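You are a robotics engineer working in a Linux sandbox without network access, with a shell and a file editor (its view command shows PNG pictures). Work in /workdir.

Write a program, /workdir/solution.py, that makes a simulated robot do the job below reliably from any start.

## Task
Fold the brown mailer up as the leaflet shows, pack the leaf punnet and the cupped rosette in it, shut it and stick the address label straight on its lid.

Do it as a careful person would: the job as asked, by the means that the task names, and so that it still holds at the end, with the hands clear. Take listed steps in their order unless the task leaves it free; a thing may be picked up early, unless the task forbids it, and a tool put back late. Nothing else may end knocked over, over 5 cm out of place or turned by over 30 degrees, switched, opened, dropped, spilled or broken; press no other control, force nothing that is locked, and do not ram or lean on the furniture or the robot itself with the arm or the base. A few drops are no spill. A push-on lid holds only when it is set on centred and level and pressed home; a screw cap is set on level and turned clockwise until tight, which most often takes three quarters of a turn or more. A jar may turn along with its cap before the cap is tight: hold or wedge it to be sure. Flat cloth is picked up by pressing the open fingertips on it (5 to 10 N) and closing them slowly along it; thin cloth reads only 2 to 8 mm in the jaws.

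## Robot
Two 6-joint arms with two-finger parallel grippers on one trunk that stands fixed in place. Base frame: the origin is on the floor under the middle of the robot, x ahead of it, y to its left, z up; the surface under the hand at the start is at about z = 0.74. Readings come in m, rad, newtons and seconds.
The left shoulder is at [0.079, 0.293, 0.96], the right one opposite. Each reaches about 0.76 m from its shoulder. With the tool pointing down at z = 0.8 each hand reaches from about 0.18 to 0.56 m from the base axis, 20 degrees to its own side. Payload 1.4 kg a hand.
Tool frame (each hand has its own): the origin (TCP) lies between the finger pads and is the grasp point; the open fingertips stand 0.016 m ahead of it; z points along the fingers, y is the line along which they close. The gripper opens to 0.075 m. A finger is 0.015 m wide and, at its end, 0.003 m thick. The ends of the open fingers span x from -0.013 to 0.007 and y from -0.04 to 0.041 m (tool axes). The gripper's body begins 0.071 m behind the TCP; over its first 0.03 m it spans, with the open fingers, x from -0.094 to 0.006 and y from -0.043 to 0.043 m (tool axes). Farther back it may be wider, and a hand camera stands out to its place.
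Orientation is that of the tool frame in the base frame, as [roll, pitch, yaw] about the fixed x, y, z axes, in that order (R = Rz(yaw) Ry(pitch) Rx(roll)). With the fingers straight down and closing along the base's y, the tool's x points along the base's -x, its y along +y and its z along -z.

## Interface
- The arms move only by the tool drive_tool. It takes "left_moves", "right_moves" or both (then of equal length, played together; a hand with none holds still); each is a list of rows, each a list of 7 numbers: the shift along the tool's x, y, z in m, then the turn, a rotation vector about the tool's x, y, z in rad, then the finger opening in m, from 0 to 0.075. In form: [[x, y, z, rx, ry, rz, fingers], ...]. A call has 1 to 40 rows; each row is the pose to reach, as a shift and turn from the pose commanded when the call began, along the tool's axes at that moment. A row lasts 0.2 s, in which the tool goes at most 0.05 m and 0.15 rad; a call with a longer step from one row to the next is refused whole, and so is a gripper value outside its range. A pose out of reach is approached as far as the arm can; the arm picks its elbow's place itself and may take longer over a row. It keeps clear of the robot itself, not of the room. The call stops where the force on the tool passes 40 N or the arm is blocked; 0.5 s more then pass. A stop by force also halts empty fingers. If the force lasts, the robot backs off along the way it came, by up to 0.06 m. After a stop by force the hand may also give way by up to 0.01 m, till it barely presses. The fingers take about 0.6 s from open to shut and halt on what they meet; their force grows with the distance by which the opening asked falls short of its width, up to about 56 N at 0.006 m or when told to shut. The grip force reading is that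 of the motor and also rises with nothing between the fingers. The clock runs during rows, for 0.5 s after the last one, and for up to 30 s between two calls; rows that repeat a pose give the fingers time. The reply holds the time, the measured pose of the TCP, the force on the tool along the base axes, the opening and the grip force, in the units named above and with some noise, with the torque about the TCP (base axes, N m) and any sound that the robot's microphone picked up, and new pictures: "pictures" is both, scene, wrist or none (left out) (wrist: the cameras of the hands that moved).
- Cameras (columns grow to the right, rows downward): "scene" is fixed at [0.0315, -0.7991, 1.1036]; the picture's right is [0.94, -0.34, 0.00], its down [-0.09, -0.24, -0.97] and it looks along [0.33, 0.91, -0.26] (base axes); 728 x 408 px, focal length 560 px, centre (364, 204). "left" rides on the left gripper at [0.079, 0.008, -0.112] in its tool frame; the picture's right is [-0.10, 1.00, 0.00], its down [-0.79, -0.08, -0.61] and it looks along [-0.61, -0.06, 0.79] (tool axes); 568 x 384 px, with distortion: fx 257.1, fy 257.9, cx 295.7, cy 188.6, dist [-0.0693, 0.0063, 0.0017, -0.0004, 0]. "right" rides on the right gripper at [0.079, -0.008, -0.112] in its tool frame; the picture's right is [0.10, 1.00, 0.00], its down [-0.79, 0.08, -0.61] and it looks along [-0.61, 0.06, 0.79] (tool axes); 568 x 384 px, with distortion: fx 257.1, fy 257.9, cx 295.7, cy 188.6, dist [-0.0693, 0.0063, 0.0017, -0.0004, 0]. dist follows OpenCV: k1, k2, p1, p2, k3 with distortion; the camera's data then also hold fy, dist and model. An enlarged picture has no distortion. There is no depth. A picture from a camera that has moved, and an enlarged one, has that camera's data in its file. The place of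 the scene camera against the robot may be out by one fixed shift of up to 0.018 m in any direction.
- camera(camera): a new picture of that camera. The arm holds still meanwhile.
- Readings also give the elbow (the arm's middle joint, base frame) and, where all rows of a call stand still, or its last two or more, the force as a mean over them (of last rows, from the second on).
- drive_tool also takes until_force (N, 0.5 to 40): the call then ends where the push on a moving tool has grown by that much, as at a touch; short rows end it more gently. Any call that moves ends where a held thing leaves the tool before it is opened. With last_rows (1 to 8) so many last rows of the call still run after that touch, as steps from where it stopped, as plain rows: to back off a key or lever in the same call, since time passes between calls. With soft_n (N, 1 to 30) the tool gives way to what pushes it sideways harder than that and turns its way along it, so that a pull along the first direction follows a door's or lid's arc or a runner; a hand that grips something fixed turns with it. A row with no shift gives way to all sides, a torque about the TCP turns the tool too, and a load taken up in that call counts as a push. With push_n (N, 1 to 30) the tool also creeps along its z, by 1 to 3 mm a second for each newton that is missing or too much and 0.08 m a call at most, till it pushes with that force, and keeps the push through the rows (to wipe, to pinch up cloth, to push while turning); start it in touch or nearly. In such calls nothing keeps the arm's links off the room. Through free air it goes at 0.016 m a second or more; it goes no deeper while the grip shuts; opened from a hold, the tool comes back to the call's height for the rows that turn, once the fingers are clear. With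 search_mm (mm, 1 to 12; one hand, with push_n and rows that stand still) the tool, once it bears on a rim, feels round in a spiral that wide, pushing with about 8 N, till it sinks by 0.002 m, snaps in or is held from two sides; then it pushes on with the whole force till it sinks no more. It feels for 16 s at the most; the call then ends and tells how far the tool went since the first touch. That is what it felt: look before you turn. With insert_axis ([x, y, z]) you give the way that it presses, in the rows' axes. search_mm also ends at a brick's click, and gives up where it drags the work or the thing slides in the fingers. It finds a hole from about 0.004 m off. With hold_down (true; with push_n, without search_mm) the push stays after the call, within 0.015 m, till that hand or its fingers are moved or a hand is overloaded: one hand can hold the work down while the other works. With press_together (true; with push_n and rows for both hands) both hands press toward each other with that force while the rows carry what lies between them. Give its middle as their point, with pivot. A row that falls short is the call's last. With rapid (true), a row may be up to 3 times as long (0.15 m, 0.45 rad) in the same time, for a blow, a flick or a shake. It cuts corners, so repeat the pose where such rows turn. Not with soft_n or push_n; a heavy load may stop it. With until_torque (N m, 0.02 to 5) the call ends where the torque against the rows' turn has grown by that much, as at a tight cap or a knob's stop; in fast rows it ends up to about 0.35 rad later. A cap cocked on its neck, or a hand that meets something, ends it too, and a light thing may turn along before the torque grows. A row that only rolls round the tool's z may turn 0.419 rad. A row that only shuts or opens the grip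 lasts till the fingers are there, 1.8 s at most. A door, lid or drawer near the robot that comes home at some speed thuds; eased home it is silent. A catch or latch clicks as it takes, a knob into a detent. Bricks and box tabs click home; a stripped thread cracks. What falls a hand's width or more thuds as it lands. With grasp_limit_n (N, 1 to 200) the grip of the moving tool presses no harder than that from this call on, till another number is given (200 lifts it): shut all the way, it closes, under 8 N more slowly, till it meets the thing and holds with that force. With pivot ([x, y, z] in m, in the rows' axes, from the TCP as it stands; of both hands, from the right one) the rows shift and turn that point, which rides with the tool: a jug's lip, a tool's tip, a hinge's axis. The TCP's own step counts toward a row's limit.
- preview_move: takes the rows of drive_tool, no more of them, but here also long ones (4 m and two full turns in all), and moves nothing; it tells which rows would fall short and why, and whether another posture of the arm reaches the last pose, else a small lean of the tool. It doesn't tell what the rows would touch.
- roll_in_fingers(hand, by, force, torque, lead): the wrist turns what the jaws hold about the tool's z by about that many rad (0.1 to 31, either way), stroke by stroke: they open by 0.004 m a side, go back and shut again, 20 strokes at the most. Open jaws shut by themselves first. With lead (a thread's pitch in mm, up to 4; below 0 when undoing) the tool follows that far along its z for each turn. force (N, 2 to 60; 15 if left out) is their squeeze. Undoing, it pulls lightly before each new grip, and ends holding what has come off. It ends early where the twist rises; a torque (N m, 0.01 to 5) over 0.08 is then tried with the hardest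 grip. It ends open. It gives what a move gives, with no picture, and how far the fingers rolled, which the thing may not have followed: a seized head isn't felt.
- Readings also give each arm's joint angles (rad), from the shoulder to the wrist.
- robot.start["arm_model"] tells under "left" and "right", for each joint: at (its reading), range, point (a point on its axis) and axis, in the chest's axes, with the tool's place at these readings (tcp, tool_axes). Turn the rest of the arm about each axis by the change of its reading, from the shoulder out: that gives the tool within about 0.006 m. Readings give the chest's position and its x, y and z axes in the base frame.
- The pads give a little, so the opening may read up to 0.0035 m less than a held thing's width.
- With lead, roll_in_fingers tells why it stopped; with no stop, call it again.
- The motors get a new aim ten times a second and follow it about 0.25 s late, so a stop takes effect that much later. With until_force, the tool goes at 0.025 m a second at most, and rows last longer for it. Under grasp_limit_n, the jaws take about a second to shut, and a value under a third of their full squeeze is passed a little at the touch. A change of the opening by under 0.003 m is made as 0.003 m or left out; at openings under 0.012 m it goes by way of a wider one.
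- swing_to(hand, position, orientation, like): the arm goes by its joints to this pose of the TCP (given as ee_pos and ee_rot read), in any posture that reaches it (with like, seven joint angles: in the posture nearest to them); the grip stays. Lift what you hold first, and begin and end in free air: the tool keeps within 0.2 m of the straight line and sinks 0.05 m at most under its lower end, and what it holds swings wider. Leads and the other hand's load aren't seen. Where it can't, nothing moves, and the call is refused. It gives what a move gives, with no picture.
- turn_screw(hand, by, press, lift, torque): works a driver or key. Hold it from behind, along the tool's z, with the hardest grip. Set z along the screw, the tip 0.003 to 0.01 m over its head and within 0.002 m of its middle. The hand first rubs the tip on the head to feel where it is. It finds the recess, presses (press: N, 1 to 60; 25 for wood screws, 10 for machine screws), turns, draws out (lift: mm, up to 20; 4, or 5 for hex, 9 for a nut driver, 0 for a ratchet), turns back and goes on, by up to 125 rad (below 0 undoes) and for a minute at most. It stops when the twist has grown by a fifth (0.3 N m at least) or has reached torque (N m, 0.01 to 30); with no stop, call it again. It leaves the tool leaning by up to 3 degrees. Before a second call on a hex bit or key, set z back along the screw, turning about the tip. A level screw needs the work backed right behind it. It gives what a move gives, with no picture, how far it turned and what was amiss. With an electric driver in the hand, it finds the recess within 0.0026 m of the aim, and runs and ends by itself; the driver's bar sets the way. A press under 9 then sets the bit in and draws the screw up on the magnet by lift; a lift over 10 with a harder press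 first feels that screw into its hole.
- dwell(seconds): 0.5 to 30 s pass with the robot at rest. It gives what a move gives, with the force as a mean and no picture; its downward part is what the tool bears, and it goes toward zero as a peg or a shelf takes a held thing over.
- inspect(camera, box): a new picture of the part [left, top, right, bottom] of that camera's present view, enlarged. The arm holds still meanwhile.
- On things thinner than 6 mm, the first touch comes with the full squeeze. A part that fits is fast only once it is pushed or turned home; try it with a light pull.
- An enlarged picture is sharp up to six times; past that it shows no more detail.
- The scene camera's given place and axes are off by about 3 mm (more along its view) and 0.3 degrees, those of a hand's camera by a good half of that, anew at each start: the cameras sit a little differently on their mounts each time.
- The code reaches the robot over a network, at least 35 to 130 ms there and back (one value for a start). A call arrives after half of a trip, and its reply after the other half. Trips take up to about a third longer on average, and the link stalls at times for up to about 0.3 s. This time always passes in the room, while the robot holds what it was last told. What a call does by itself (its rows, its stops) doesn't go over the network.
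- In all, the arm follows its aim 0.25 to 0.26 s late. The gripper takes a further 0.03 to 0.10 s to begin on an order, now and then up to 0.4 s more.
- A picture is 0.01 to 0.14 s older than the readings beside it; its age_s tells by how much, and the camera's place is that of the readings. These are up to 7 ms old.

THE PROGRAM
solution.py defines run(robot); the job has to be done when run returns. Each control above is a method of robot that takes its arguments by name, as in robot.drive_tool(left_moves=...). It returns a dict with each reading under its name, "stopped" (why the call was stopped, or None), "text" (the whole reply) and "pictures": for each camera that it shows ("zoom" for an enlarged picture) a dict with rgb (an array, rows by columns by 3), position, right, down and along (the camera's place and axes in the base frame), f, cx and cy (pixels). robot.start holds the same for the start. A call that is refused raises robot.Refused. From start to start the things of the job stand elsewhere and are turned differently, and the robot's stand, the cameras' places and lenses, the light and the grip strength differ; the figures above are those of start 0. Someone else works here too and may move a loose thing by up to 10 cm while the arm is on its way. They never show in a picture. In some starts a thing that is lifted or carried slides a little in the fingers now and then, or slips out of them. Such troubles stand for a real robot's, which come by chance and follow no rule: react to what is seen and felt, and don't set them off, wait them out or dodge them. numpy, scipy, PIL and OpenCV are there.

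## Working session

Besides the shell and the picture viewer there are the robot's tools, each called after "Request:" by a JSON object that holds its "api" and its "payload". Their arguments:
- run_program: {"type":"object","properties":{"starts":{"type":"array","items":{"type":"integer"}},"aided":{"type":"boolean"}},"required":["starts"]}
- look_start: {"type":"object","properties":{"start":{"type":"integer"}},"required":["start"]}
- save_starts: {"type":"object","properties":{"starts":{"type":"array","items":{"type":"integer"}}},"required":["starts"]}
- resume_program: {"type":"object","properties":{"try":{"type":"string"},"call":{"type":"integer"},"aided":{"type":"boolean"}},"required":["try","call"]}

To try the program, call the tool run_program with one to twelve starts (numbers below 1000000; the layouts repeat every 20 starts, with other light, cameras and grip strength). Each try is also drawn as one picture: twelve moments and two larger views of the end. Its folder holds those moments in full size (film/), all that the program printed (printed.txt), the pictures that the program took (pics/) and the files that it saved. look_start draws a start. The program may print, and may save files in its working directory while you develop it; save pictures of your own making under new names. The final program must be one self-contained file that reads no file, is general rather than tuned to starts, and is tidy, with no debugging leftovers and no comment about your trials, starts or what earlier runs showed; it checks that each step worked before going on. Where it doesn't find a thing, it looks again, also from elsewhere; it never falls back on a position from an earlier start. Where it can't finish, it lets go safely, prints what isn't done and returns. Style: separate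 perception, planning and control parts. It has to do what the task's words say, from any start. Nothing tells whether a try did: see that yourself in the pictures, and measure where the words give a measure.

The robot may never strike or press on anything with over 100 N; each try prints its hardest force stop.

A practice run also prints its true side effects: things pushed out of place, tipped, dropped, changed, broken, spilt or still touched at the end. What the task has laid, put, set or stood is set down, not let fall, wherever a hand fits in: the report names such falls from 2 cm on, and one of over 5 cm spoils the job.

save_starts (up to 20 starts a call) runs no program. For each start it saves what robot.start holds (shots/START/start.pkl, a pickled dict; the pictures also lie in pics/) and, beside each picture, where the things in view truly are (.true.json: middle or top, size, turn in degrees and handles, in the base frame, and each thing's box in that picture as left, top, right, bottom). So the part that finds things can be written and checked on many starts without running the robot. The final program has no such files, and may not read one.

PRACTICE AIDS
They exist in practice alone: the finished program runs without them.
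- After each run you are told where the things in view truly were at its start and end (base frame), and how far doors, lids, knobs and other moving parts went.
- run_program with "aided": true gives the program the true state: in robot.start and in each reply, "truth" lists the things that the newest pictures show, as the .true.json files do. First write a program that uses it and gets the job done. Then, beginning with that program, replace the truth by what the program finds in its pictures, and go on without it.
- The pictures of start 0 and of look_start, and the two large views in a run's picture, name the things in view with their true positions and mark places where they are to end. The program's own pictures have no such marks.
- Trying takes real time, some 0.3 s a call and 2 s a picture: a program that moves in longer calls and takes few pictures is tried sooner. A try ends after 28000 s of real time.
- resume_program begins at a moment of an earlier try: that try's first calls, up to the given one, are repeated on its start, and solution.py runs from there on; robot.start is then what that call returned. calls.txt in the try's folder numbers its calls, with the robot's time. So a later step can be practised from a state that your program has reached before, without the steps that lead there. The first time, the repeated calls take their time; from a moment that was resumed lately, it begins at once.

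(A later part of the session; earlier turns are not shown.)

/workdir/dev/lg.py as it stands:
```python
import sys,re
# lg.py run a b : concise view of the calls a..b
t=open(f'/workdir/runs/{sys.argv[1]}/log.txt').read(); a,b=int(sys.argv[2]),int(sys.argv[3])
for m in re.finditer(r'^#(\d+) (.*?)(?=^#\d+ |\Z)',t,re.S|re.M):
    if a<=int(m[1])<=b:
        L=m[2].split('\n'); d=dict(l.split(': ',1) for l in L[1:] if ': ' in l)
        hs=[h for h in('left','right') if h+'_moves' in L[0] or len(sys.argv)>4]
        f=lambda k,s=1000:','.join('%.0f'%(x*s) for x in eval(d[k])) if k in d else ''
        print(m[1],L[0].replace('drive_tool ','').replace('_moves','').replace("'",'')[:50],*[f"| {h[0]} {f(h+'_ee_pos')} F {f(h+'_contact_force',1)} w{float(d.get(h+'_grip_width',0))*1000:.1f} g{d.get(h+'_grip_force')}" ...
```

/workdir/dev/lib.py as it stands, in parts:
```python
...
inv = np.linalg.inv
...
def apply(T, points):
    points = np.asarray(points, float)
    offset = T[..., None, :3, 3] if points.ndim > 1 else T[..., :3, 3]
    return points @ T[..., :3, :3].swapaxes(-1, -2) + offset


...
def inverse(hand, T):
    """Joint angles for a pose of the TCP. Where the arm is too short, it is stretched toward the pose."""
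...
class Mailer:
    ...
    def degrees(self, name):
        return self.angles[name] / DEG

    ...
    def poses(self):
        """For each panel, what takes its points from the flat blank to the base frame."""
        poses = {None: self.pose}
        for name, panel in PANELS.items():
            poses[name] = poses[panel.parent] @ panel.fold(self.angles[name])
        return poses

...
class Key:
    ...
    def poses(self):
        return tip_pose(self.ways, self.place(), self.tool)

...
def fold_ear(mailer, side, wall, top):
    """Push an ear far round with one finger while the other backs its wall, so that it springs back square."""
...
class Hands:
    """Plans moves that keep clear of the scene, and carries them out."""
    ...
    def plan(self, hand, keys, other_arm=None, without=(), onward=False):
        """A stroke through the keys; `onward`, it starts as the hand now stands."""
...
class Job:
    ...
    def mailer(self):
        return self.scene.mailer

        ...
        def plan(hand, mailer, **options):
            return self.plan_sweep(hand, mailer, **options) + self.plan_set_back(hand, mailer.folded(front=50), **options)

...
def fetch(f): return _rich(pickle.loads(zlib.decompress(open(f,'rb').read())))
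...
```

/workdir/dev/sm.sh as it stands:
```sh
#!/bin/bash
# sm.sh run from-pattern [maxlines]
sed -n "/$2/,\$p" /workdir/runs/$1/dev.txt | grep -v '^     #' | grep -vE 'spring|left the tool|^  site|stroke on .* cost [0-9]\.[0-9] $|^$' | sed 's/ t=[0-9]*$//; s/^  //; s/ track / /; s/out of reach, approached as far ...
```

```bash
cd /workdir/dev; cat full.py; cat /tmp/dry_all.txt
```

```text
import traceback,time as _time
USE_TRUTH=True; STOP_AFTER=None; DEV={'O':np.eye(4)}
TN={'label':'address label','board':'small brown potting board','punnet':'leaf punnet','rosette':'cupped rosette'}
def lean_pic(p):
    p=copy.copy(p); p.depth=p.depth.astype(np.float16); return p
def truly(robot,M):
    O=DEV['O']; t=true_mailer(robot.seen,M.placed(inv(O)@M.pose)); return t.placed(O@t.pose)
def differ(M,t,names):
    d=untwist(inv(t.pose)@M.pose); k={v:SHORT[n] for n,v in LONG.items()}
    a={k[n]:(M.angles[n]-t.angles[n])/DEG for n in names}
    bad=np.linalg.norm(d[:2])>.004 or abs(d[5])>2*DEG or any(abs(x)>(7 if n[1:] not in('t','i') else 14) for n,x in a.items())
    return bad,'%.1f %.1f %.1f %.1f° '%(*d[:3]*1000,d[5]/DEG)+' '.join(f'{n}{x:+.0f}' for n,x in a.items() if abs(x)>2.5)
_best=best_fit
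def best_fit(*a): DEV['tracker']=t=_best(*a); DEV['targs']=a; return t
def complete(rig,hand,M,names,most=2):
    r=rig.robot; tried=set()
    for n in names:
        for cam in (hand,'scene'):
            if most and n not in [LONG.get(k) for k in r.seen] and 'truth' in r.start:
                c=rig.camera(cam); at=c.project(apply(M.poses()[n],np.r_[CENTRE[n],0]*MM))
                if 0<at[0]<c.width and 0<at[1]<c.height:
                    at=np.clip(at,[50,34],[c.width-50,c.height-34]); r.inspect(camera=cam,box=[int(x) for x in (*(at-[50,34]),*(at+[50,34]))]); most-=1
def shown(M,r):
    seen={SHORT[n] for n in r.seen if n in SHORT}; return re.sub(r'(\w+)=',lambda m:m[1]+('=' if m[1] in seen else '?'),show(M))
_track=Eye.track
def track(s,hand,spreads,*a,**k):
    r=s.rig.robot; r.seen={}; err=None; DEV['tracker']=None
    try: _track(s,hand,spreads,*a,**k)
    except Trouble as e: err=e
    tr=DEV['tracker']
    if tr is None: raise err
    complete(s.rig,hand,tr.mailer,tr.loose)
    t=truly(r,tr.mailer) if r.seen else None
    bad,txt=differ(tr.mailer,t,[LONG[n] for n in r.seen if n in LONG]) if t else (False,'')
    say(f"  #{r.calls} track {hand[0]}{len(tr.maps)} s={tr.support():.2f}",shown(t,r) if t else show(tr.mailer),'|',txt,'BAD'*int(bad),err or '')
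    pics,*rest=DEV['targs']; keep(f'tr_{r.calls:04d}',([lean_pic(p) for p in pics],*rest,t,list(r.seen)))
    if t and USE_TRUTH and (bad or err): s.scene.mailer=t
    elif err: raise err
Eye.track=track
_search=Look.search
def search(s,pictures,frame,reach,turn):
    T,rating=_search(s,pictures,frame,reach,turn); r=DEV['robot']; n=next(k for k,v in LOOKS.items() if v is s); t=r.truth.get(TN.get(n.replace('loose ','')))
    e=' err %.1f %.1f %.1f°'%(*(T[:2,3]-apply(DEV['O'],t['centre'])[:2])*1000,wrap(yaw_of(T)-t['yaw']*DEG)/DEG) if t else ''
    say(f'  #{r.calls} look {n} {reach[0]:.2f} r={rating:.2f} (%.0f %.0f %.0f)'%(*T[:2,3]*1000,yaw_of(T)/DEG)+e)
    keep(f'lk_{r.calls:04d}',(n,[lean_pic(p) for p in pictures],frame,reach,turn,t,DEV['O'])); return T,rating
Look.search=search
_psc=Eye.place_scene_camera
def psc(s):
    r=s.rig.robot; _psc(s); M=s.scene.mailer
    if r.seen:
        DEV['O']=np.eye(4); DEV['O']=M.site()@inv(truly(r,M).site()); say(f'  #{r.calls} blank',show(M),'offset',(M.pose[:2,3]-apply(inv(DEV['O']),M.pose[:3,3])[:2])*1000,'%.1f°'%(yaw_of(DEV['O'])/DEG),len(s.sightings),len(s.blanks))
Eye.place_scene_camera=psc
_follow=Hands.follow
def follow(s,stroke,*a,**k):
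    if k.get('parts',slice(None)).start is None: say(f'  #{s.rig.robot.calls} {stroke.hand} stroke on {stroke.rows[-1][1].panel} cost %.1f'%stroke.cost,why(s,stroke) if stroke.cost>12 else '')
    _follow(s,stroke,*a,**k)
def why(s,S):
    J=s.judge(S.hand); worst={}
    for T,k in S.rows[::2]:
        for n,c in J.parts(T[None],k.span(),k.slabs(),k.strain()).items(): worst[n]=max(worst.get(n,0),c[0])
    return {n:round(float(c)) for n,c in worst.items() if c>2}
Hands.follow=follow
_site=Job.site_for
def site_for(s,*a):
    T,c=_site(s,*a); say('  site (%.0f %.0f %.0f) %.1f'%(*T[:2,3]*1000,yaw_of(T)/DEG,c)); return T,c
Job.site_for=site_for
def save(job,name):
    rig=copy.copy(job.rig); rig.lenses={n:copy.copy(l) for n,l in rig.lenses.items()}
    for l in rig.lenses.values(): l.rgb=l.depth=None
    r=job.rig.robot; keep(f'ck_{r.calls:04d}',(r.calls,(rig,job.scene,job.spring,job.holds,DEV['O'],DEV['stage'],{k:v for k,v in job.__dict__.items() if k not in('rig','scene','spring','holds','hands','eye')}))); say(f'#{r.calls} {name} t={job.rig.reply["time"]:.0f}')
def stepped(name):
    f=getattr(Job,name)
    def g(s,*a):
        save(s,name+' '+' '.join(x for x in a if isinstance(x,str)))
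        try: return f(s,*a)
        except Trouble as e: say('  TROUBLE',e); raise
    setattr(Job,name,g)
for _n in 'scoop lift_back sweep set_back set_ear roll put_in straighten_lid set_wing bend_flap tuck_flap stick_label fold_sides pack'.split(): stepped(_n)
_note=Spring.note
def note(s,name,top,rest): say('  spring %s top %.0f rest %.1f share %.3f'%(name,top,rest,rest/(top-9))); _note(s,name,top,rest)
Spring.note=note
def begin(robot):
    if 'CHECKPOINT' in globals():
        robot,rig,scene,spring,holds,DEV['O'],stage,*more=restore(robot)
        for l in rig.lenses.values(): l.depth=np.full((l.height,l.width),9,np.float32)
        job=object.__new__(Job); job.rig,job.scene,job.spring,job.holds=rig,scene,spring,holds; job.hands=Hands(rig,scene); job.eye=Eye(job.hands); job.latched=set(); job.__dict__.update(*more)
    else: robot=Spy(robot); job=Job(robot); stage=None
    DEV['robot']=robot; DEV['stage']=stage; return job
def go_on(job):
    stages=job.stages(); names=list(stages); t0=_time.time()
    try:
        for n in names[names.index(DEV['stage']) if DEV['stage'] else 0:]:
            DEV['stage']=n; stages[n]()
            if n==STOP_AFTER: break
        print('done',DEV['stage'])
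    except Exception as e:
        print('FAILED in',DEV['stage'],repr(e)); say(traceback.format_exc()[-900:] if not isinstance(e,Trouble) else '')
    save(job,'end real %.0f'%(_time.time()-t0))
def run(robot): go_on(begin(robot))
WATCH=False
def follow2(s,stroke,approach=True,braced=False,parts=slice(None),**o):
    if not WATCH: return follow(s,stroke,approach,braced,parts=parts,**o)
    r=s.rig.robot; P=stroke.parts(); idx=list(range(len(P)))[parts]
    for j in idx:
        (follow if j==0 else _follow)(s,stroke,approach and j==idx[0],braced,parts=slice(j or None,j+1),**o); k=P[j][-1][1]; a=s.rig[stroke.hand]
        r.seen={}; complete(s.rig,stroke.hand,k.mailer,[k.panel if k.panel!='base' else 'front']); r.camera(camera='scene') if WATCH>1 or not r.seen else 0; t=truly(r,k.mailer)
        f3=lambda v:'%.0f,%.0f,%.0f'%tuple(v*1000); say('     #%d'%r.calls,f3(apply(inv(t.poses()[k.panel])@a.tool(),k.tool)),'/',f3(k.point),'lag',f3(a.lag()@t.pose[:3,:3]),'w%.0f'%(a.width*1000),shown(t,r))
Hands.follow=follow2

_flat=Job.flatten
def flat(s,side):
    a=s.mailer.pose[:3,3]; c=s.rig.robot.calls
    try: _flat(s,side)
    finally: say('  flat w%.1f moved %.1f calls %d'%(s.rig[side].width*1000,(s.mailer.pose[:3,3]-a)@s.mailer.pose[:3,0]*1000,s.rig.robot.calls-c))
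Job.flatten=flat
_bring=Job.bring
def bring(s,hand,site,*a):
    say('  #%d bring %s (%.0f %.0f %.0f)'%(s.rig.robot.calls,hand,*site[:2,3]*1000,yaw_of(site)/DEG)); _bring(s,hand,site,*a)
Job.bring=bring
```

```bash
cd /workdir; cat src/e_plan.py src/b_scene.py; grep -n "def choose_site" -A48 src/e_stroke.py; ls runs/109_start11 runs/109_start11/film; grep -E "look|blank" runs/109_start11/dev.txt | head -20
```

```text
# ======================================================================
# Planning: free ways for the arms
# ======================================================================

class Room:
    """What one arm has to keep clear of."""

    def __init__(self, hand, boxes, other_arm, opening):
        self.hand, self.other_arm, self.opening = hand, other_arm, opening
        self.blocks = Blocks(boxes)

    def gaps(self, q):
        balls = arm_balls(self.hand, q, self.opening)
        return np.append(self.blocks.gaps(balls[:-5]), gap_between(balls, self.other_arm) - 0.03)

    def way(self, start, goal):
        """Joint angles from start to goal with free straight stretches between them, roomy ones if there are any."""
        way = self._search(start, goal, 0.024, 700) or self._search(start, goal, 0.014, 4000)
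        if not way:
            raise Trouble(f"the {self.hand} arm finds no free way")
        return way

    def _search(self, start, goal, room, attempts):
        near = [(q, np.minimum(self.gaps(q) - 0.002, room)) for q in (start, goal)]

        def free(q):
            need = np.minimum(*(least + 0.06 * np.abs(q - end).max() for end, least in near))
            return (self.gaps(q) >= np.minimum(need, room)).all()

        def joined(a, b):
            count = int(np.abs(b - a).max() / 0.035) + 1
            return all(free(a + (b - a) * k / count) for k in sorted(range(1, count + 1), key=lambda k: -(k & -k)))

        if joined(start, goal):
            return [goal]
        random = np.random.default_rng(0)
        trees = [[(start, None)], [(goal, None)]]
        for attempt in range(attempts):
            grown, other = trees[attempt % 2], trees[1 - attempt % 2]
            aim = start + (goal - start) * random.uniform() + random.normal(size=6) * (0.25 + attempt / 3000)
            aim = np.clip(aim, JOINT_LOW + 0.1, JOINT_HIGH - 0.1)
            parent = min(grown, key=lambda node: np.linalg.norm(node[0] - aim))
            q = parent[0] + (aim - parent[0]) * min(1, 0.4 / np.linalg.norm(aim - parent[0]))
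            if joined(parent[0], q):
                grown.append((q, parent))
                meeting = min(other, key=lambda node: np.linalg.norm(node[0] - q))
                if joined(q, meeting[0]):
                    halves = [lineage(grown[-1]), lineage(meeting)][::1 - 2 * (attempt % 2)]
                    return straightened(halves[0][::-1] + halves[1], joined)
        return []


def lineage(node):
    return [] if node is None else [node[0]] + lineage(node[1])


def straightened(way, joined):
    """The way without its start and without the corners that can be cut."""
    kept, at = [], 0
    while at < len(way) - 1:
        at = next(k for k in range(len(way) - 1, at, -1) if k == at + 1 or joined(way[at], way[k]))
        kept.append(way[at])
    return kept


# ======================================================================
# The things round the mailer
# ======================================================================

BOARD_TOP, FEEDER_TOP, LEAFLET_LEAN = 0.752, 0.815, 30 * DEG
LABEL_SIZE = np.array([62, 72]) * MM
SHAPES = {
    "leaflet": (pose(rot_x(-LEAFLET_LEAN), np.zeros(3)) @ shift([0, 0.05, 0.16]), cuboid(0.44, 0.1, 0.32)),
    "feeder": (shift([0, 0.047, -0.038]), cuboid(0.12, 0.118, 0.075)),
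    "label": (np.eye(4), cuboid(*LABEL_SIZE, 0.002)),
    "board": (shift([0, 0, -0.006]), cuboid(0.13, 0.22, 0.012)),
    "punnet": (shift([0, 0, 0.0085]), cuboid(0.085, 0.052, 0.017)),
    "rosette": (shift([0, 0, 0.0115]), cuboid(0.048, 0.048, 0.023))}
EVERYTHING = [*SHAPES, "far side"]
UNEXPLORED = {"table top": (shift([0.5, 0, TABLE_TOP]), cuboid(2, 2, 0.17)),
              "far side": (level_pose(0.53, 0, TABLE_TOP, -np.pi / 2) @ SHAPES["leaflet"][0], cuboid(2, 0.1, 0.32))}


class Scene:
    """Where the mailer and the other things are, as far as is known; what is packed has its pose in the mailer's frame."""

    def __init__(self):
        self.mailer = Mailer(level_pose(0.32, 0, TABLE_TOP + CARD / 2, -np.pi / 2))
        self.places, self.packed = {}, {}
        self.unexplored = set(UNEXPLORED)

    def things(self, without=()):
        """The obstacles besides the mailer, and where there may be some that have not been seen yet."""
        places = ({"feeder": self.places["label"]} if "label" in self.places else {}) | self.places
        found = {name: (T @ SHAPES[name][0], SHAPES[name][1]) for name, T in places.items()}
        found |= {name: UNEXPLORED[name] for name in self.unexplored}
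        return {name: block for name, block in found.items() if name not in without}

    def in_box(self, T):
        return (np.abs((inv(self.mailer.pose) @ T)[:2, 3]) < [0.06, 0.035]).all()

    def level_at(self, T):
        """The height of what lies under a pose: the mailer's floor, the board or the table."""
        if self.in_box(T):
            return TABLE_TOP + CARD
        on_board = "board" not in self.places or (np.abs((inv(self.places["board"]) @ T)[:2, 3]) < [0.07, 0.115]).all()
        return BOARD_TOP if on_board else TABLE_TOP
216:def choose_site(mailer, plan, usual, judges):
217-    """The site at which the strokes that `plan` makes for a mailer are easiest, and what they cost there."""
218-    here, things = mailer.site(), judges["left"].things
219-    toll = 0.15 * apart(SITES, here) + (apart(SITES, usual) / 5) ** 2
220-    among, best, found = np.arange(len(SITES)), usual, {}
221-    for _ in range(3):
222-        strokes = plan(mailer.placed(best), without=EVERYTHING)
223-        for every, kept in ((4, 160), (1, 60)):
224-            guess = toll[among] + rough_cost(strokes, SITES[among] @ inv(best), judges, every)
225-            among = among[np.argsort(guess)[:kept]]
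226-        for _ in range(4):
227-            if len(among):
228-                k, site = among[0], SITES[among[0]]
229-                way = np.array([blend(here, site, t, np.zeros(3)) for t in np.linspace(0, 1, 9)])
230-                on_the_way = crowding(mailer, way @ inv(here), things)
231-                toll[k] += 2 * max(on_the_way.max() - max(on_the_way[0], 4), 0)
232-                found[k] = total_cost(plan(mailer.placed(site)), things)
233-                among = among[apart(SITES[among], site) > 1]
234-        k = min(found, key=lambda k: found[k] + toll[k])
235-        best, among = SITES[k], np.setdiff1d(np.flatnonzero(apart(SITES, SITES[k]) < 3.5), list(found))
236-    return best, found[k]
237-
238-
239-def drag_holds(mailer, goal, judges):
240-    """For each hand, a pose in the mailer's frame at which its fingertip can press and take the blank to the goal."""
241-    stages = [mailer.toward(mailer.placed(goal), t) for t in (0, 0.5, 1)]
242-    options = {}
243-    for hand in HANDS:
244-        spots = ([(45, 0)] + [(115, 0), (180, 0)] * int(mailer.degrees(hand + " outer") < 4)
245-                 + [(45, 80), (45, 160)] * int(mailer.degrees("back") < 4))
246-        holds = np.concatenate([tip_pose(UPRIGHT, np.array([SIDE[hand] * u, v, 1.5]) * MM) for u, v in spots])
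247-        cost = sum(judges[hand].cost(stage.pose @ holds, 0, stage.boxes(), -DRAG_FORCE * Z)
248-                   + shortage(apply(stage.pose @ holds, TIP)[:, 0], 0.28, 0.01) for stage in stages)
249-        best = np.argsort(cost.reshape(len(spots), -1))[:, :3] + len(UPRIGHT) * np.arange(len(spots))[:, None]
250-        options[hand] = [(holds[k], cost[k], [arm_balls(hand, inverse(hand, stage.pose @ holds[k]), 0) for stage in stages])
251-                         for k in best.ravel()]
252-
253-    def pair_cost(pair):
254-        (A, cost_a, balls_a), (B, cost_b, balls_b) = pair
255-        gap = min(map(gap_between, balls_a, balls_b))
256-        return cost_a + cost_b + shortage(gap, 0.04, 0.004) + shortage(np.linalg.norm(A[:3, 3] - B[:3, 3]), 0.22, 0.05)
257-
258-    pair = min(itertools.product(*options.values()), key=pair_cost)
259-    if pair_cost(pair) > 100:
260-        raise Trouble("the hands cannot both reach the blank to drag it")
261-    return {hand: option[0] for hand, option in zip(HANDS, pair)}
runs/109_start11:
calls.txt
ck_0074.pkz
ck_0099.pkz
ck_0141.pkz
ck_0167.pkz
ck_0170.pkz
ck_0196.pkz
ck_0204.pkz
ck_0248.pkz
dev.txt
film
film.png
lk_0052.pkz
lk_0054.pkz
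lk_0056.pkz
lk_0058.pkz
lk_0060.pkz
lk_0062.pkz
lk_0064.pkz
lk_0066.pkz
lk_0068.pkz
lk_0070.pkz
lk_0072.pkz
lk_0074.pkz
log.txt
pics
printed.txt
solution.py
tr_0079.pkz
tr_0099.pkz
tr_0119.pkz
tr_0141.pkz
tr_0167.pkz
tr_0184.pkz
tr_0196.pkz
tr_0204.pkz
tr_0221.pkz
tr_0239.pkz
tr_0248.pkz

runs/109_start11/film:
00_0s.png
01_30s.png
02_73s.png
03_106s.png
04_142s.png
05_168s.png
06_235s.png
07_303s.png
08_408s.png
09_509s.png
10_675s.png
11_817s.png
  #45 blank  (289 99 -0 -94.2) offset [1.44 7.42] 1.5° 18 1
  #52 look leaflet 0.35 r=0.53 (602 1 -79)
  #54 look rosette 0.27 r=0.02 (438 442 -44) err -91.3 4.3 59.3°
  #56 look rosette 0.01 r=0.04 (438 465 148) err -92.0 27.1 -109.4°
  #58 look rosette 0.27 r=0.04 (163 345 56) err -366.4 -93.1 159.5°
  #60 look rosette 0.01 r=0.03 (165 333 155) err -364.7 -104.8 -101.5°
  #62 look rosette 0.27 r=0.16 (531 437 63) err 0.9 -0.5 166.3°
  #64 look rosette 0.01 r=0.50 (530 437 -126) err 0.3 -0.4 -23.0°
  #66 look punnet 0.27 r=0.21 (432 455 -101) err -0.4 -3.8 2.0°
  #68 look punnet 0.01 r=0.46 (431 457 -101) err -0.8 -1.4 2.0°
  #70 look label 0.27 r=0.20 (373 -175 -119) err 1.4 -0.8 1.2°
  #72 look label 0.01 r=0.46 (373 -175 -118) err 1.2 -1.0 2.0°
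  #74 look board 0.06 r=0.28 (484 448 -101) err 3.4 -1.0 1.8°
```

View /workdir/runs/109_start11/film/10_675s.png

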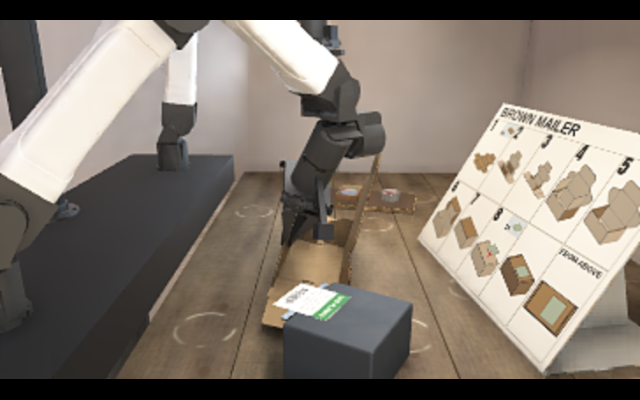

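```bash
cd /workdir; sed -n 1,215p src/e_stroke.py
```

```text
# ======================================================================
# Planning: strokes of a hand on the mailer
# ======================================================================

def orientation_grid(leans=90, rolls=24, widest=66 * DEG):
    """Evenly spread orientations of a tool that points more or less down."""
    k = np.arange(leans)
    by, toward = np.arccos(1 - (1 - np.cos(widest)) * k / (leans - 1)), k * np.pi * (3 - np.sqrt(5))
    leaned = rot_z(toward) @ rot_y(by) @ rot_z(-toward)
    return (leaned[:, None] @ rot_z(np.arange(rolls) * 2 * np.pi / rolls) @ DOWN).reshape(-1, 3, 3)


ANY_WAY = orientation_grid()
TABLE = (shift([0.5, 0.0, TABLE_TOP - 0.1]), cuboid(2.0, 2.0, 0.2))


def shortage(have, want, scale):
    return (np.maximum(want - have, 0) / scale) ** 2


class Key:
    """A moment of a stroke: a point of the tool lies at a point of a panel and pushes.

    Lengths are in mm and forces in N, along the axes of the flat blank; `ways` are the tool's allowed orientations
    in the level frame of the mailer, and `later_push` is a downward push that is to follow at this pose.
    """

    def __init__(self, mailer, panel, point, push=(0, 0, 0), opening=0, ways=ANY_WAY, tool=(0, 0, 0), rows=1,
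                 stop=False, rigid=False, wait=0, settle=False, insist=False, later_push=0):
        self.mailer, self.panel, self.rows, self.rigid = mailer, panel, rows, rigid
        self.stop, self.wait, self.settle, self.insist = stop or settle or insist or wait > 0, wait, settle, insist
        self.point, self.push = np.array(point) * MM, np.array(push, float)
        self.opening, self.tool = opening * MM, TIP + np.array(tool) * MM
        self.ways = rot_z(yaw_of(mailer.pose)) @ np.reshape(ways, (-1, 3, 3))
        self.reached, self.later_cost, self.later_push = False, 0, later_push

    def place(self):
        return apply(self.mailer.poses()[self.panel], self.point)

    def force(self):
        return self.mailer.poses()[self.panel][:3, :3] @ self.push

    def span(self):
        """The opening with which the hand is rated: what is held between the jaws is not in their way."""
        return max(self.opening, 0.022 * self.rigid)

    def poses(self):
        return tip_pose(self.ways, self.place(), self.tool)

    def strain(self):
        return self.force() - self.later_push * Z

    def cost(self, judge):
        return np.zeros(1) if self.reached else judge.cost(self.poses(), self.span(), self.slabs(), self.strain()) + self.later_cost

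    def slabs(self):
        """The panels as obstacles. Those being touched are thickened on their far side, so nothing goes through."""
        slabs = self.mailer.boxes()
        if self.opening == 0 and abs(self.point[2]) > CARD / 3:
            for name in family(self.panel):
                if name == self.panel or abs(self.mailer.angles[name]) < 20 * DEG and self.panel != "base":
                    slabs[name] = slabs[name][0] @ shift(-np.sign(self.point[2]) * BACKING / 2 * Z), PANELS[name].thick_slab
        return slabs

    def toward(self, other, t):
        """The moment a fraction t of the way to the other key."""
        between = copy.copy(other)
        between.mailer = self.mailer.toward(other.mailer, t)
        point = self.point if self.panel == other.panel else apply(inv(self.mailer.poses()[other.panel]), self.place())
        push = self.force() @ self.mailer.poses()[other.panel][:3, :3]
        between.point, between.push = point + t * (other.point - point), push + t * (other.push - push)
        between.opening = self.opening + t * (other.opening - self.opening)
        between.tool = self.tool + t * (other.tool - self.tool)
        between.stop = other.stop and t == 1
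        return between


class Judge:
    """Rates poses of one hand: 0 is comfortable and clear of everything, a few is tight, 100 or more will not do."""

    def __init__(self, arm, things, other_arm):
        self.arm, self.other_arm = arm, other_arm
        self.things = Blocks(TRUNK | things)

    def parts(self, poses, opening, slabs, push=(0, 0, 0)):
        """The costs of each pose by cause; `slabs` are the panels, which only the fingertips may come near.

        The command for a push lies well beyond the pose, and has to keep off the robot's plinth too.
        """
        q = inverse(self.arm.hand, poses)
        readings = q - self.arm.calibration.values[:6]
        margin = joint_margin(readings)
        costs = {"joints": shortage(margin, 0.3, 0.12) + 100 * (margin < 0.06),
                 "stretch": shortage(q[:, 2] - FOREARM_BEND, 1.1, 0.25)}
        live = np.flatnonzero(margin >= 0.06)
        if len(live) == 0:
            return costs
        balls = arm_balls(self.arm.hand, q[live], opening)
        tips = apply(poses[live], TIP + np.outer([-0.5, 0.5], Y) * opening)
        from_tips = np.linalg.norm(balls[:, :, None, :3] - tips[:, None], axis=3).min(2)
        padded = balls + np.clip(0.16 * from_tips - 5 * MM, -5 * MM, 8 * MM)[..., None] * [0, 0, 0, 1]
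        panels = Blocks({"table": TABLE} | slabs)
        found = dict(zip(panels.names, shortage(panels.gaps(padded[:, :-5]), 0, 3 * MM)))
        gaps = self.things.gaps(balls[:, :-5])
        found |= zip(self.things.names, shortage(gaps, 15 * MM, 6 * MM) + 100 * (gaps < 2 * MM))
        gap = gap_between(balls, self.other_arm)
        found["other arm"] = shortage(gap, 35 * MM, 10 * MM) + 100 * (gap < 10 * MM)
        if np.linalg.norm(push) > 5:
            commanded = arm_balls(self.arm.hand, readings[live] + self.arm.lead(q[live], push), opening)
            gap = Blocks({"plinth": PLINTH}).gaps(commanded[:, :-5])[0]
            found["command"] = shortage(gap, 8 * MM, 5 * MM) + 100 * (gap < -12 * MM)
        for name, cost in found.items():
            costs[name] = np.zeros(len(poses))
            costs[name][live] = cost
        return costs

    def cost(self, poses, opening, slabs, push=(0, 0, 0)):
        return sum(self.parts(poses, opening, slabs, push).values()) + 0.5 * (1 + poses[:, 2, 2])


class Stroke:
    """The rows of a stroke through its keys, with the tool turned the best way at each."""

    def __init__(self, judge, keys, step=0.008):
        self.hand = judge.arm.hand
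        chosen, self.cost = self._best_ways(judge, keys)
        self.corners = list(zip(chosen, keys))
        self.rows = self.corners[:1]
        for A, B, a, b in zip(chosen, chosen[1:], keys, keys[1:]):
            way = 2 * np.linalg.norm(a.toward(b, 0.5).place() - a.place())
            turn = np.abs(inverse(self.hand, A) - inverse(self.hand, B)).max()
            count = max(b.rows, int(max(way / step, turn / 0.09) + 0.5))
            for t in np.arange(1, count + 1) / count:
                key = a.toward(b, t)
                self.rows.append((tip_pose(blend(A, B, t)[:3, :3], key.place(), key.tool), key))
        self.cost += 100 * (judge.arm.margin(np.array([T for T, _ in self.rows])).min() < 0.01)

    def _best_ways(self, judge, keys, kept=250):
        layers, total, before, best = [], None, None, None
        for key in keys:
            poses, cost = key.poses(), key.cost(judge)
            best = best if key.rigid and layers else np.argsort(cost)[:kept]
            q, cost, parents = inverse(self.hand, poses[best]), cost[best], None
            if total is not None:
                moves = total + 2 * ((q[:, None] - before) ** 2).sum(2) + 1e4 * key.rigid * (1 - np.eye(len(q), len(before)))
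                parents, cost = moves.argmin(1), cost + moves.min(1)
            layers.append((poses[best], parents))
            total, before = cost, q
        at, chosen = total.argmin(), []
        for poses, parents in layers[::-1]:
            chosen.insert(0, poses[at])
            at = None if parents is None else parents[at]
        return chosen, total.min()

    def samples(self, count=10):
        return [self.rows[int(k)] for k in np.linspace(0, len(self.rows) - 1, count)]

    def swept(self):
        """Balls that fill the room which the arm and the moving panels need."""
        arm = [arm_balls(self.hand, inverse(self.hand, T), key.opening) for T, key in self.samples()]
        points = np.array([borders(key.mailer)[0, ::6] for _, key in self.samples(16)])
        moving = points[np.linalg.norm(points - points[0], axis=2) > 0.03]
        return np.vstack([*arm, np.pad(moving, ((0, 0), (0, 1)), constant_values=-0.014)])

    def parts(self):
        """The rows from one stop to the next."""
        ends = [k + 1 for k, (_, key) in enumerate(self.rows[:-1]) if k and key.stop]
        return [self.rows[a:b] for a, b in zip([0] + ends, ends + [None])]


def swept(strokes):
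    return np.vstack([stroke.swept() for stroke in strokes])


# ======================================================================
# Planning: where the mailer should lie for the next strokes, and how to drag it there
# ======================================================================

SITES = level_pose(*grid(np.arange(0.29, 0.445, 0.0125), np.arange(-0.2, 0.201, 0.02), TABLE_TOP + CARD / 2,
                         np.arange(-115, -64, 5) * DEG))
DRAG_FORCE, HOLD_FORCE = 13, 20
UPRIGHT = orientation_grid(14, 12, 36 * DEG)


def crowding(mailer, moves, things, every=7):
    """The cost of the mailer's nearness to the things, after each of the moves. Brushing the leaflet does no harm."""
    gaps = things.gaps(moved_balls(moves, np.pad(borders(mailer)[0, ::every], ((0, 0), (0, 1)))))
    return sum(shortage(gap, 10 * MM, 12 * MM) if name == "leaflet" else shortage(gap, 14 * MM, 5 * MM) + 40 * (gap < MM)
               for name, gap in zip(things.names, gaps))


def total_cost(strokes, things):
    """The cost of strokes, and of the room that the mailer takes up meanwhile."""
    crowded = max(crowding(key.mailer, np.eye(4)[None], things, 2)[0] for stroke in strokes for _, key in stroke.corners)
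    return sum(stroke.cost for stroke in strokes) + crowded


def rough_cost(strokes, moves, judges, every):
    """The cost of strokes after each of the moves, were the tool's turn against the mailer left as it is."""
    total = 0
    for stroke in strokes:
        judge = judges[stroke.hand]
        costs = [judge.cost(moves @ T, key.span(), {}, key.strain()) + crowding(key.mailer, moves, judge.things) / 3
                 for T, key in stroke.corners[::-every]]
        total += 2 * np.mean(costs, axis=0) + 0.5 * np.max(costs, axis=0)
    return total


def apart(sites, site):
    """How unlike some sites are to another: 1 for a shift of 25 mm, or a turn of 8 degrees."""
    return np.hypot(np.linalg.norm(sites[:, :2, 3] - site[:2, 3], axis=1) / 0.025, wrap(yaw_of(sites) - yaw_of(site)) / (8 * DEG))
```

```bash
cd /workdir/dev; ./sm.sh 109_start7 fold_sides 22 170; python3 lg.py 109_start7 205 228; cat /tmp/dry_all.txt
```

```text
#183 fold_sides 
#186 set_ear right back
#186 bring left (340 -80 -80)
#201 r2 s=0.46 F=89 B=82 L=6 lbe=-7 rbe?-7 (344 -81 0 -79.8) | 0.4 0.8 -0.7 0.0°   
#201 right stroke on right back ear cost 12.4 {'right wing': 7}
#214 r2 s=0.46 F=89 B=84 L=5 lbe=-7 rbe?95 (345 -81 0 -79.1) | -0.2 0.3 -0.1 0.1°   
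#214 set_ear right front
#228 r3 s=0.50 F=89 B=84 L=5 lbe=-7 rbe=94 (346 -81 0 -79.1) | 0.1 0.9 -0.8 0.0°   
#228 set_ear right front
#240 r3 s=0.50 F=88 B=84 L=5 lbe=-7 rbe=94 (346 -81 0 -79.0) | -0.0 0.7 -0.8 -0.1°   
#240 set_ear right front
#252 r3 s=0.50 F=88 B=83 L=5 lbe=-7 rbe=94 (347 -82 0 -79.0) | 0.1 0.8 -0.9 -0.0°   
#252 set_ear right front
#264 r3 s=0.50 F=88 B=83 L=5 lbe=-7 rbe=94 (347 -82 0 -79.1) | 0.1 0.7 -0.8 0.0°   
TROUBLE the right front ear fold did not work
#264 end real 1476
205 {right: 2} | r 465,-199,800 F -3,1,0 w38.0 g0.0
206 {right: 20} | r 403,-135,783 F -2,-1,1 w26.0 g0.7
207 {right: 7} | r 411,-128,781 F -4,-3,3 w12.4 g4.7
208 dwell {seconds: 12}
209 {right: 16} | r 417,-195,816 F 3,0,-1 w37.8 g0.1
210 {right: 18} | r 359,-189,944 F 0,-0,-2 w37.8 g0.0
211 inspect {camera: right, box: 4}
212 inspect {camera: scene, box: 4}
213 inspect {camera: right, box: 4}
214 inspect {camera: scene, box: 4}
215 {right: 29} | r 295,-228,803 F 0,-0,1 w37.8 g0.0
216 {right: 2} | r 292,-230,801 F 2,-0,-1 w37.8 g0.0
217 {right: 2} | r 292,-229,803 F 0,-0,-1 w37.8 g0.0
218 {right: 21} | r 315,-147,781 F 2,-1,2 w25.8 g0.4
219 {right: 7} | r 310,-146,779 F 1,-1,2 w14.0 g0.3
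220 dwell {seconds: 12}
221 {right: 14} | r 337,-201,810 F 0,0,-2 w37.6 g0.0
222 {right: 26} | r 312,-172,952 F -0,-0,-1 w37.6 g0.1
223 inspect {camera: right, box: 4}
224 inspect {camera: scene, box: 4}
225 {right: 14} | r 364,-168,888 F -3,-0,1 w37.6 g0.1
226 inspect {camera: right, box: 4}
227 inspect {camera: right, box: 4}
228 inspect {camera: scene, box: 4}
```

```bash
cd /workdir/dev; ls *.py | tr '\n' ' '; cat /workdir/src/b_box.py; sed -n 1,60p fake.py
```

```text
build.py c1.py c2.py c3.py c4.py c5.py c6.py c7.py c8.py c9.py cal1.py cal2.py common.py common2.py ctl0.py e1.py e10.py e11.py e12.py e13.py e14.py e15.py e16.py e17.py e18.py e19.py e2.py e20.py e21.py e22.py e23.py e24.py e25.py e26.py e27.py e28.py e29.py e3.py e30.py e31.py e32.py e33.py e34.py e35.py e36.py e37.py e38.py e39.py e4.py e40.py e41.py e42.py e43.py e44.py e45.py e46.py e47.py e48.py e49.py e5.py e50.py e51.py e52.py e53.py e6.py e7.py e8.py e9.py ed.py ed1.py fake.py flat.py full.py g1.py gp.py kin.py lay.py lg.py lib.py lib_old.py logq.py mont.py off.py ov.py p1.py piv.py pr.py pv.py q1.py q10.py q11.py q12.py q13.py q2.py q3.py q4.py q5.py q6.py q7.py q8.py q9.py r1.py r2.py rect.py spy.py t.py t1.py t2.py t9.py vw.py 

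# ======================================================================
# The mailer: panels on creases. Its frame has u to the right, v toward the lid and w up.
# ======================================================================

BACKING = 0.03
RIDGE, WALL_WIDTH = 0.08, 0.0098


class Panel:
    """A panel of the blank: its outline when flat, and the crease on which it folds up (given in mm)."""

    def __init__(self, parent, crease, outward, outline):
        self.parent = parent
        self.outward = np.array([*outward, 0.0])
        self.axis = np.cross(self.outward, Z)
        self.crease = self.outward * crease * MM
        self.outline = np.c_[np.array(outline) * MM, np.zeros(len(outline))]
        self.slab, self.thick_slab = Slab(self.outline, CARD), Slab(self.outline, CARD + BACKING)

    def fold(self, angle):
        R = from_rotvec(self.axis * angle)
        return pose(R, self.crease - R @ self.crease)


def mirrored(half):
    return [*half, *((-u, v) for u, v in half[::-1])]


PANELS = {
    "base": Panel(None, 0, (0, 1), mirrored([(83.3, -49), (83.3, 49)])),
    "front": Panel("base", 49, (0, -1), mirrored([(80, -49), (80, -112.9), (11.5, -112.9), (8, -104)])),
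    "back": Panel("base", 49, (0, 1), mirrored([(80, 49), (80, 112.9), (72.3, 112.9), (72.3, 111.6)])),
    "lid": Panel("back", 111.6, (0, 1), mirrored([(72.2, 111.6), (72.2, 206.4)])),
    "tuck": Panel("lid", 206.4, (0, 1), mirrored([(67.6, 206.4), (67.6, 245), (66.2, 251), (61.4, 258.6),
                                                  (54, 263.7), (48, 265)]))}
SIDE = {"left": -1, "right": 1}
for side_name, side_sign in SIDE.items():
    for part, holder, place, corners in (
            ("outer", "base", 83.3, [(83.3, -50.6), (147.6, -50.6), (147.6, 50.6), (83.3, 50.6)]),
            ("top", side_name + " outer", 146.3, [(146.3, -46.5), (153.1, -46.5), (153.1, 46.5), (146.3, 46.5)]),
            ("inner", side_name + " top", 153.1, [(153.1, -46.5), (214.6, -43.7), (214.6, 43.7), (153.1, 46.5)]),
            ("front ear", "front", 80, [(80, -53.3), (80, -110.2), (100.3, -109.3), (125.1, -94.6), (125.1, -56.9),
                                        (121.3, -53.3)]),
            ("back ear", "back", 80, [(80, 53.3), (121.3, 53.3), (125.1, 56.9), (125.1, 94.6), (100.3, 109.3),
                                      (80, 110.2)]),
            ("wing", "lid", 72.2, [(72.2, 116.4), (81, 117.1), (90.6, 120.7), (106, 131.8), (126.3, 155.8),
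                                   (126.3, 182.1), (72.2, 201.4)])):
        PANELS[f"{side_name} {part}"] = Panel(holder, place, (side_sign, 0), [(side_sign * u, v) for u, v in corners])
CREASES = list(PANELS)[1:]


def family(name):
    """A panel and all that hang on it."""
    return [name, *(member for child, panel in PANELS.items() if panel.parent == name for member in family(child))]


def side_parts(side):
    return family(side + " outer")


class Mailer:
    """Where the mailer is, and how far each crease is folded."""

    def __init__(self, T, angles=None):
        self.pose = T
        self.angles = {name: 0.0 for name in PANELS} | (angles or {})

    def folded(self, **degrees):
        return Mailer(self.pose, self.angles | {name: angle * DEG for name, angle in degrees.items()})

    def placed(self, T):
        return Mailer(T, self.angles)

    def site(self):
        """Its pose without any tilt."""
        return level_pose(*self.pose[:2, 3], TABLE_TOP + CARD / 2, yaw_of(self.pose))

    def degrees(self, name):
        return self.angles[name] / DEG

    def toward(self, other, t):
        angles = {name: a + t * (other.angles[name] - a) for name, a in self.angles.items()}
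        return Mailer(blend(self.pose, other.pose, t, np.zeros(3)), angles)

    def poses(self):
        """For each panel, what takes its points from the flat blank to the base frame."""
        poses = {None: self.pose}
        for name, panel in PANELS.items():
            poses[name] = poses[panel.parent] @ panel.fold(self.angles[name])
        return poses

    def boxes(self):
        poses = self.poses()
        return {name: (poses[name], panel.slab) for name, panel in PANELS.items()}
# offline dry run: a robot that goes exactly where it is told, eyes replaced by the expected state
import sys,pickle,json,os; os.makedirs('/tmp/fake',exist_ok=True)
exec(open('/workdir/dev/lib.py').read()); exec(open('/workdir/dev/full.py').read()); os.chdir('/tmp/fake')
def truth_of(n):
    T={}
    for c in('scene','left','right'):
        for t in json.load(open(f'/workdir/shots/{n}/pics/000_{c}.true.json'))['things']: T[t['name']]=t
    return T
class Fake:
    Refused=RuntimeError
    def __init__(s,n):
        s.start=pickle.load(open(f'/workdir/shots/{n}/start.pkl','rb')); s.T={h:read_pose(s.start,h) for h in HANDS}; s.w={h:.075 for h in HANDS}; s.t=0; s.block=0
    def reply(s):
        r={'text':'heard: click'*(s.block==.009),'stopped':None,'time':s.t}
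        for h in HANDS: r|={h+'_ee_pos':s.T[h][:3,3],h+'_ee_rot':Rotation.from_matrix(s.T[h][:3,:3]).as_euler('xyz'),h+'_grip_width':max(s.w[h],s.block,.0025),h+'_contact_force':[0,0,0]}
        return r
    def drive_tool(s,grasp_limit_n=None,**k):
        if grasp_limit_n: s.block=.05*(grasp_limit_n<6)+.009*(grasp_limit_n in(9,45))
        for h in HANDS:
            m=k.get(h+'_moves')
            if m: s.T[h]=s.T[h]@twist(np.array(m[-1][:6])); s.w[h]=m[-1][6]; n=len(m)
        s.t+=.2*n+.5; return s.reply()
    def dwell(s,seconds): s.t+=seconds; return s.reply()
def dry(n,places=None):
    global say
    job=begin(Fake(n)); T=truth_of(n); sc=job.scene; m=T['brown mailer']
    Rig.settle=lambda *a,**k:True; Hands.insist=lambda *a:0; Arm.learn=lambda s:0
    Arm.tool=lambda s:getattr(s,'goal',forward(s.hand,s.joints))
    sc.mailer=Mailer(level_pose(*m['centre'][:2],.7415,m['yaw']*DEG)); sc.unexplored=set()
    sc.places=places(n,T)
    import glob
    for f in sorted(glob.glob(f'/workdir/runs/1*_start{n}/ck_00[5-9]?.pkz'))[::-1]:
        P=fetch(f)[1][1].places
        if len(P)==5: sc.places=P; print('real places',f); break
    def tr(s,hand,spreads,*a,**k):
        M=s.scene.mailer; s.aim(hand,borders(M)[0][borders_of(["base","front","back",*spreads])],.28,M.site()[:3,:3]@(0.35*SIDE[hand],-.25,1))
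    Eye.track=tr; Eye.find=lambda s,name:nearest_hand(s.scene.places[name])
    Eye.examine=lambda s,hand,name,guess,reach,bearings=(None,),turn=0:(bearings[0] is None or s.aim(hand,apply(guess,.05*np.eye(3)[:2]),.22,bearings[0]),guess)[1]
    if os.environ.get('L'): Job.fold_sides=lambda s,f=Job.fold_sides:(f(s),setattr(s.scene,'mailer',s.mailer.folded(lid=13)))
    for h in HANDS: job.hands.park(h,OPEN)
    DEV['stage']='raising the walls'; go_on(job)
def places(n,T):
    P={k:level_pose(*T[v]['centre'][:2],.815 if k=='label' else .752,T[v]['yaw']*DEG) for k,v in TN.items() if v in T}
    P.setdefault('label',level_pose(.4,-.42,.815,-np.pi/2)); P.setdefault('board',P['punnet']@shift([0,.05,0]))
    for k,v in(('punnet',-.05),('rosette',.05)): P.setdefault(k,P['board']@shift([0,v,0]))
    P['leaflet']=level_pose(.565 if n in(5,7,14,18) else .62,0,.74,-np.pi/2); return P
if __name__=='__main__':
    say=print; dry(int(sys.argv[1]),places)
```

```bash
cd /workdir/dev; cat > q14.py <<'E'
from lib import *
import sys
run,call,side,wall=sys.argv[1:5]
rig,scene,*_=fetch(f'../runs/{run}/ck_{int(call):04d}.pkz')[1]
H=Hands(rig,scene); M=scene.mailer
S=H.plan(side,fold_ear(M,side,wall,148)); print(S.cost)
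f3=lambda v:'%5.0f,%5.0f,%5.0f'%tuple(v)
for T,k in S.corners:
    B=inv(M.pose)@T
    P=inv(k.mailer.poses()[k.panel])@T
    a=rig[side]; q=inverse(side,T)
    print('%4.0f'%k.mailer.degrees(k.panel),'pt',f3(k.point*1000),'z',np.round(B[:3,2],2),'y',np.round(B[:3,1],2),'tip',f3(apply(B,k.tool)*1000),'q',np.round(q,2))
E
python3 q14.py 109_start7 214 right front; python3 q14.py 109_start11 196 left front; grep -h -A2 "set_ear" ../runs/109_start*/dev.txt | grep -c "stroke on"; grep -h "spring .* ear" ../runs/109_start*/dev.txt | awk '{printf "%s%s:%s/%s ", substr($2,1,1),substr($3,1,1),$6,$8}'; cat /tmp/dry_all.txt
```

```text
5.597100153962749
  -1 pt   142,  -99,  -14 z [-0.65  0.37 -0.67] y [-0.5  -0.87  0.  ] tip   142,  -64,   50 q [-0.13  0.06  2.7   0.17  0.75 -1.28]
  -1 pt   117,  -63,  -10 z [-0.68  0.3  -0.67] y [-0.41 -0.91  0.  ] tip   117,  -60,   14 q [-0.03  0.28  2.7  -0.05  0.75 -1.28]
   0 pt   117,  -63,   -2 z [-0.7   0.4  -0.59] y [-0.5  -0.87  0.  ] tip   117,  -51,   14 q [-0.07  0.33  2.77 -0.3   0.67 -1.15]
  28 pt   119,  -68,   -2 z [-0.67  0.39 -0.63] y [-0.5  -0.87  0.  ] tip   115,  -32,   19 q [-0.01  0.3   2.69 -0.23  0.74 -1.08]
  50 pt   118,  -73,   -2 z [-0.65  0.37 -0.67] y [-0.5  -0.87  0.  ] tip   106,  -21,   24 q [ 0.07  0.28  2.65 -0.19  0.82 -1.  ]
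  75 pt   115,  -76,   -2 z [-0.68  0.3  -0.67] y [-0.41 -0.91  0.  ] tip    91,  -16,   27 q [ 0.11  0.3   2.58 -0.08  0.79 -1.09]
 100 pt   111,  -78,   -2 z [-0.71  0.23 -0.67] y [-0.31 -0.95  0.  ] tip    77,  -18,   29 q [ 0.15  0.31  2.52  0.02  0.77 -1.18]
 125 pt   106,  -78,   -2 z [-0.74  0.24 -0.63] y [-0.31 -0.95  0.  ] tip    67,  -27,   29 q [ 0.15  0.32  2.56 -0.06  0.72 -1.16]
 148 pt   104,  -77,   -2 z [-0.77  0.25 -0.59] y [-0.31 -0.95  0.  ] tip    61,  -35,   28 q [ 0.14  0.34  2.59 -0.13  0.67 -1.15]
 148 pt   104,  -77,   -2 z [-0.77  0.25 -0.59] y [-0.31 -0.95  0.  ] tip    61,  -35,   28 q [ 0.14  0.34  2.59 -0.13  0.67 -1.15]
 125 pt   106,  -76,   -2 z [-0.71  0.23 -0.67] y [-0.31 -0.95  0.  ] tip    67,  -27,   27 q [ 0.18  0.31  2.55 -0.03  0.78 -1.14]
 100 pt   108,  -74,   -3 z [-0.67  0.22 -0.71] y [-0.31 -0.95  0.  ] tip    78,  -21,   25 q [ 0.17  0.31  2.51  0.04  0.83 -1.17]
  90 pt   110,  -74,  -14 z [-0.6   0.19 -0.78] y [-0.31 -0.95  0.  ] tip    94,  -19,   25 q [ 0.18  0.29  2.47  0.15  0.93 -1.2 ]
  90 pt   110, -104,  -45 z [-0.54  0.24 -0.81] y [-0.41 -0.91  0.  ] tip   125,  -19,   55 q [ 0.11  0.16  2.44  0.31  0.98 -1.17]
3.866974459233991
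   1 pt  -142,  -99,  -14 z [ 0.71  0.23 -0.67] y [-0.31  0.95  0.  ] tip  -142,  -62,   50 q [-0.04  0.06  2.71  0.18  2.39  1.31]
   1 pt  -117,  -63,  -10 z [ 0.73  0.16 -0.67] y [-0.21  0.98  0.  ] tip  -117,  -58,   14 q [-0.14  0.28  2.7  -0.04  2.39  1.3 ]
  28 pt  -119,  -68,   -2 z [ 0.77  0.25 -0.59] y [-0.31  0.95  0.  ] tip  -115,  -33,   19 q [-0.11  0.34  2.69 -0.22  2.47  1.16]
  50 pt  -118,  -73,   -2 z [ 0.74  0.24 -0.63] y [-0.31  0.95  0.  ] tip  -106,  -21,   24 q [-0.18  0.31  2.65 -0.19  2.4   1.08]
  75 pt  -115,  -76,   -2 z [ 0.74  0.24 -0.63] y [-0.31  0.95  0.  ] tip   -91,  -16,   27 q [-0.25  0.3   2.64 -0.24  2.37  0.99]
 100 pt  -111,  -78,   -2 z [ 0.74  0.24 -0.63] y [-0.31  0.95  0.  ] tip   -77,  -18,   29 q [-0.31  0.29  2.65 -0.3   2.35  0.92]
 125 pt  -106,  -78,   -2 z [ 0.74  0.24 -0.63] y [-0.31  0.95  0.  ] tip   -67,  -27,   29 q [-0.34  0.29  2.67 -0.34  2.33  0.87]
 148 pt  -104,  -77,   -2 z [ 0.77  0.25 -0.59] y [-0.31  0.95  0.  ] tip   -61,  -35,   28 q [-0.33  0.32  2.71 -0.45  2.37  0.85]
 148 pt  -104,  -77,   -2 z [ 0.77  0.25 -0.59] y [-0.31  0.95  0.  ] tip   -61,  -35,   28 q [-0.33  0.32  2.71 -0.45  2.37  0.85]
 125 pt  -106,  -76,   -2 z [ 0.71  0.23 -0.67] y [-0.31  0.95  0.  ] tip   -67,  -27,   27 q [-0.37  0.28  2.65 -0.29  2.27  0.87]
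 100 pt  -108,  -74,   -3 z [ 0.67  0.22 -0.71] y [-0.31  0.95  0.  ] tip   -78,  -21,   25 q [-0.36  0.27  2.62 -0.19  2.24  0.91]
  90 pt  -110,  -74,  -14 z [ 0.6   0.2  -0.78] y [-0.31  0.95  0.  ] tip   -94,  -19,   25 q [-0.36  0.25  2.56 -0.04  2.16  0.96]
  90 pt  -110, -104,  -45 z [ 0.57  0.26 -0.78] y [-0.41  0.91  0.  ] tip  -125,  -20,   55 q [-0.26  0.09  2.57  0.11  2.15  0.95]
25
lb:151/94.3 lf:149/96.9 rb:148/1.1 rb:148/93.0 rf:148/95.0 rb:151/93.4 rf:150/97.2 lb:151/95.1 lf:148/96.3 rb:148/-0.6 rb:148/91.5 rf:148/95.7 lb:151/95.4 lf:148/91.1 lb:151/97.5 lf:148/94.1 rb:147/93.9 rf:146/-3.3 rf:146/94.1 rb:151/94.6 rf:149/96.6 lb:153/93.4 lf:152/90.8 rb:151/95.5 rf:148/96.3 lb:149/15.2 lb:149/97.3 lf:148/96.6 rb:145/-2.9 rb:145/-2.6 rb:145/92.1 rf:147/95.7 rb:152/94.7 rf:150/-0.1 rf:150/0.8 rf:150/-0.3 rf:150/-0.5 rb:149/91.3 rf:151/96.8 lb:149/96.5 lf:148/95.2 
```

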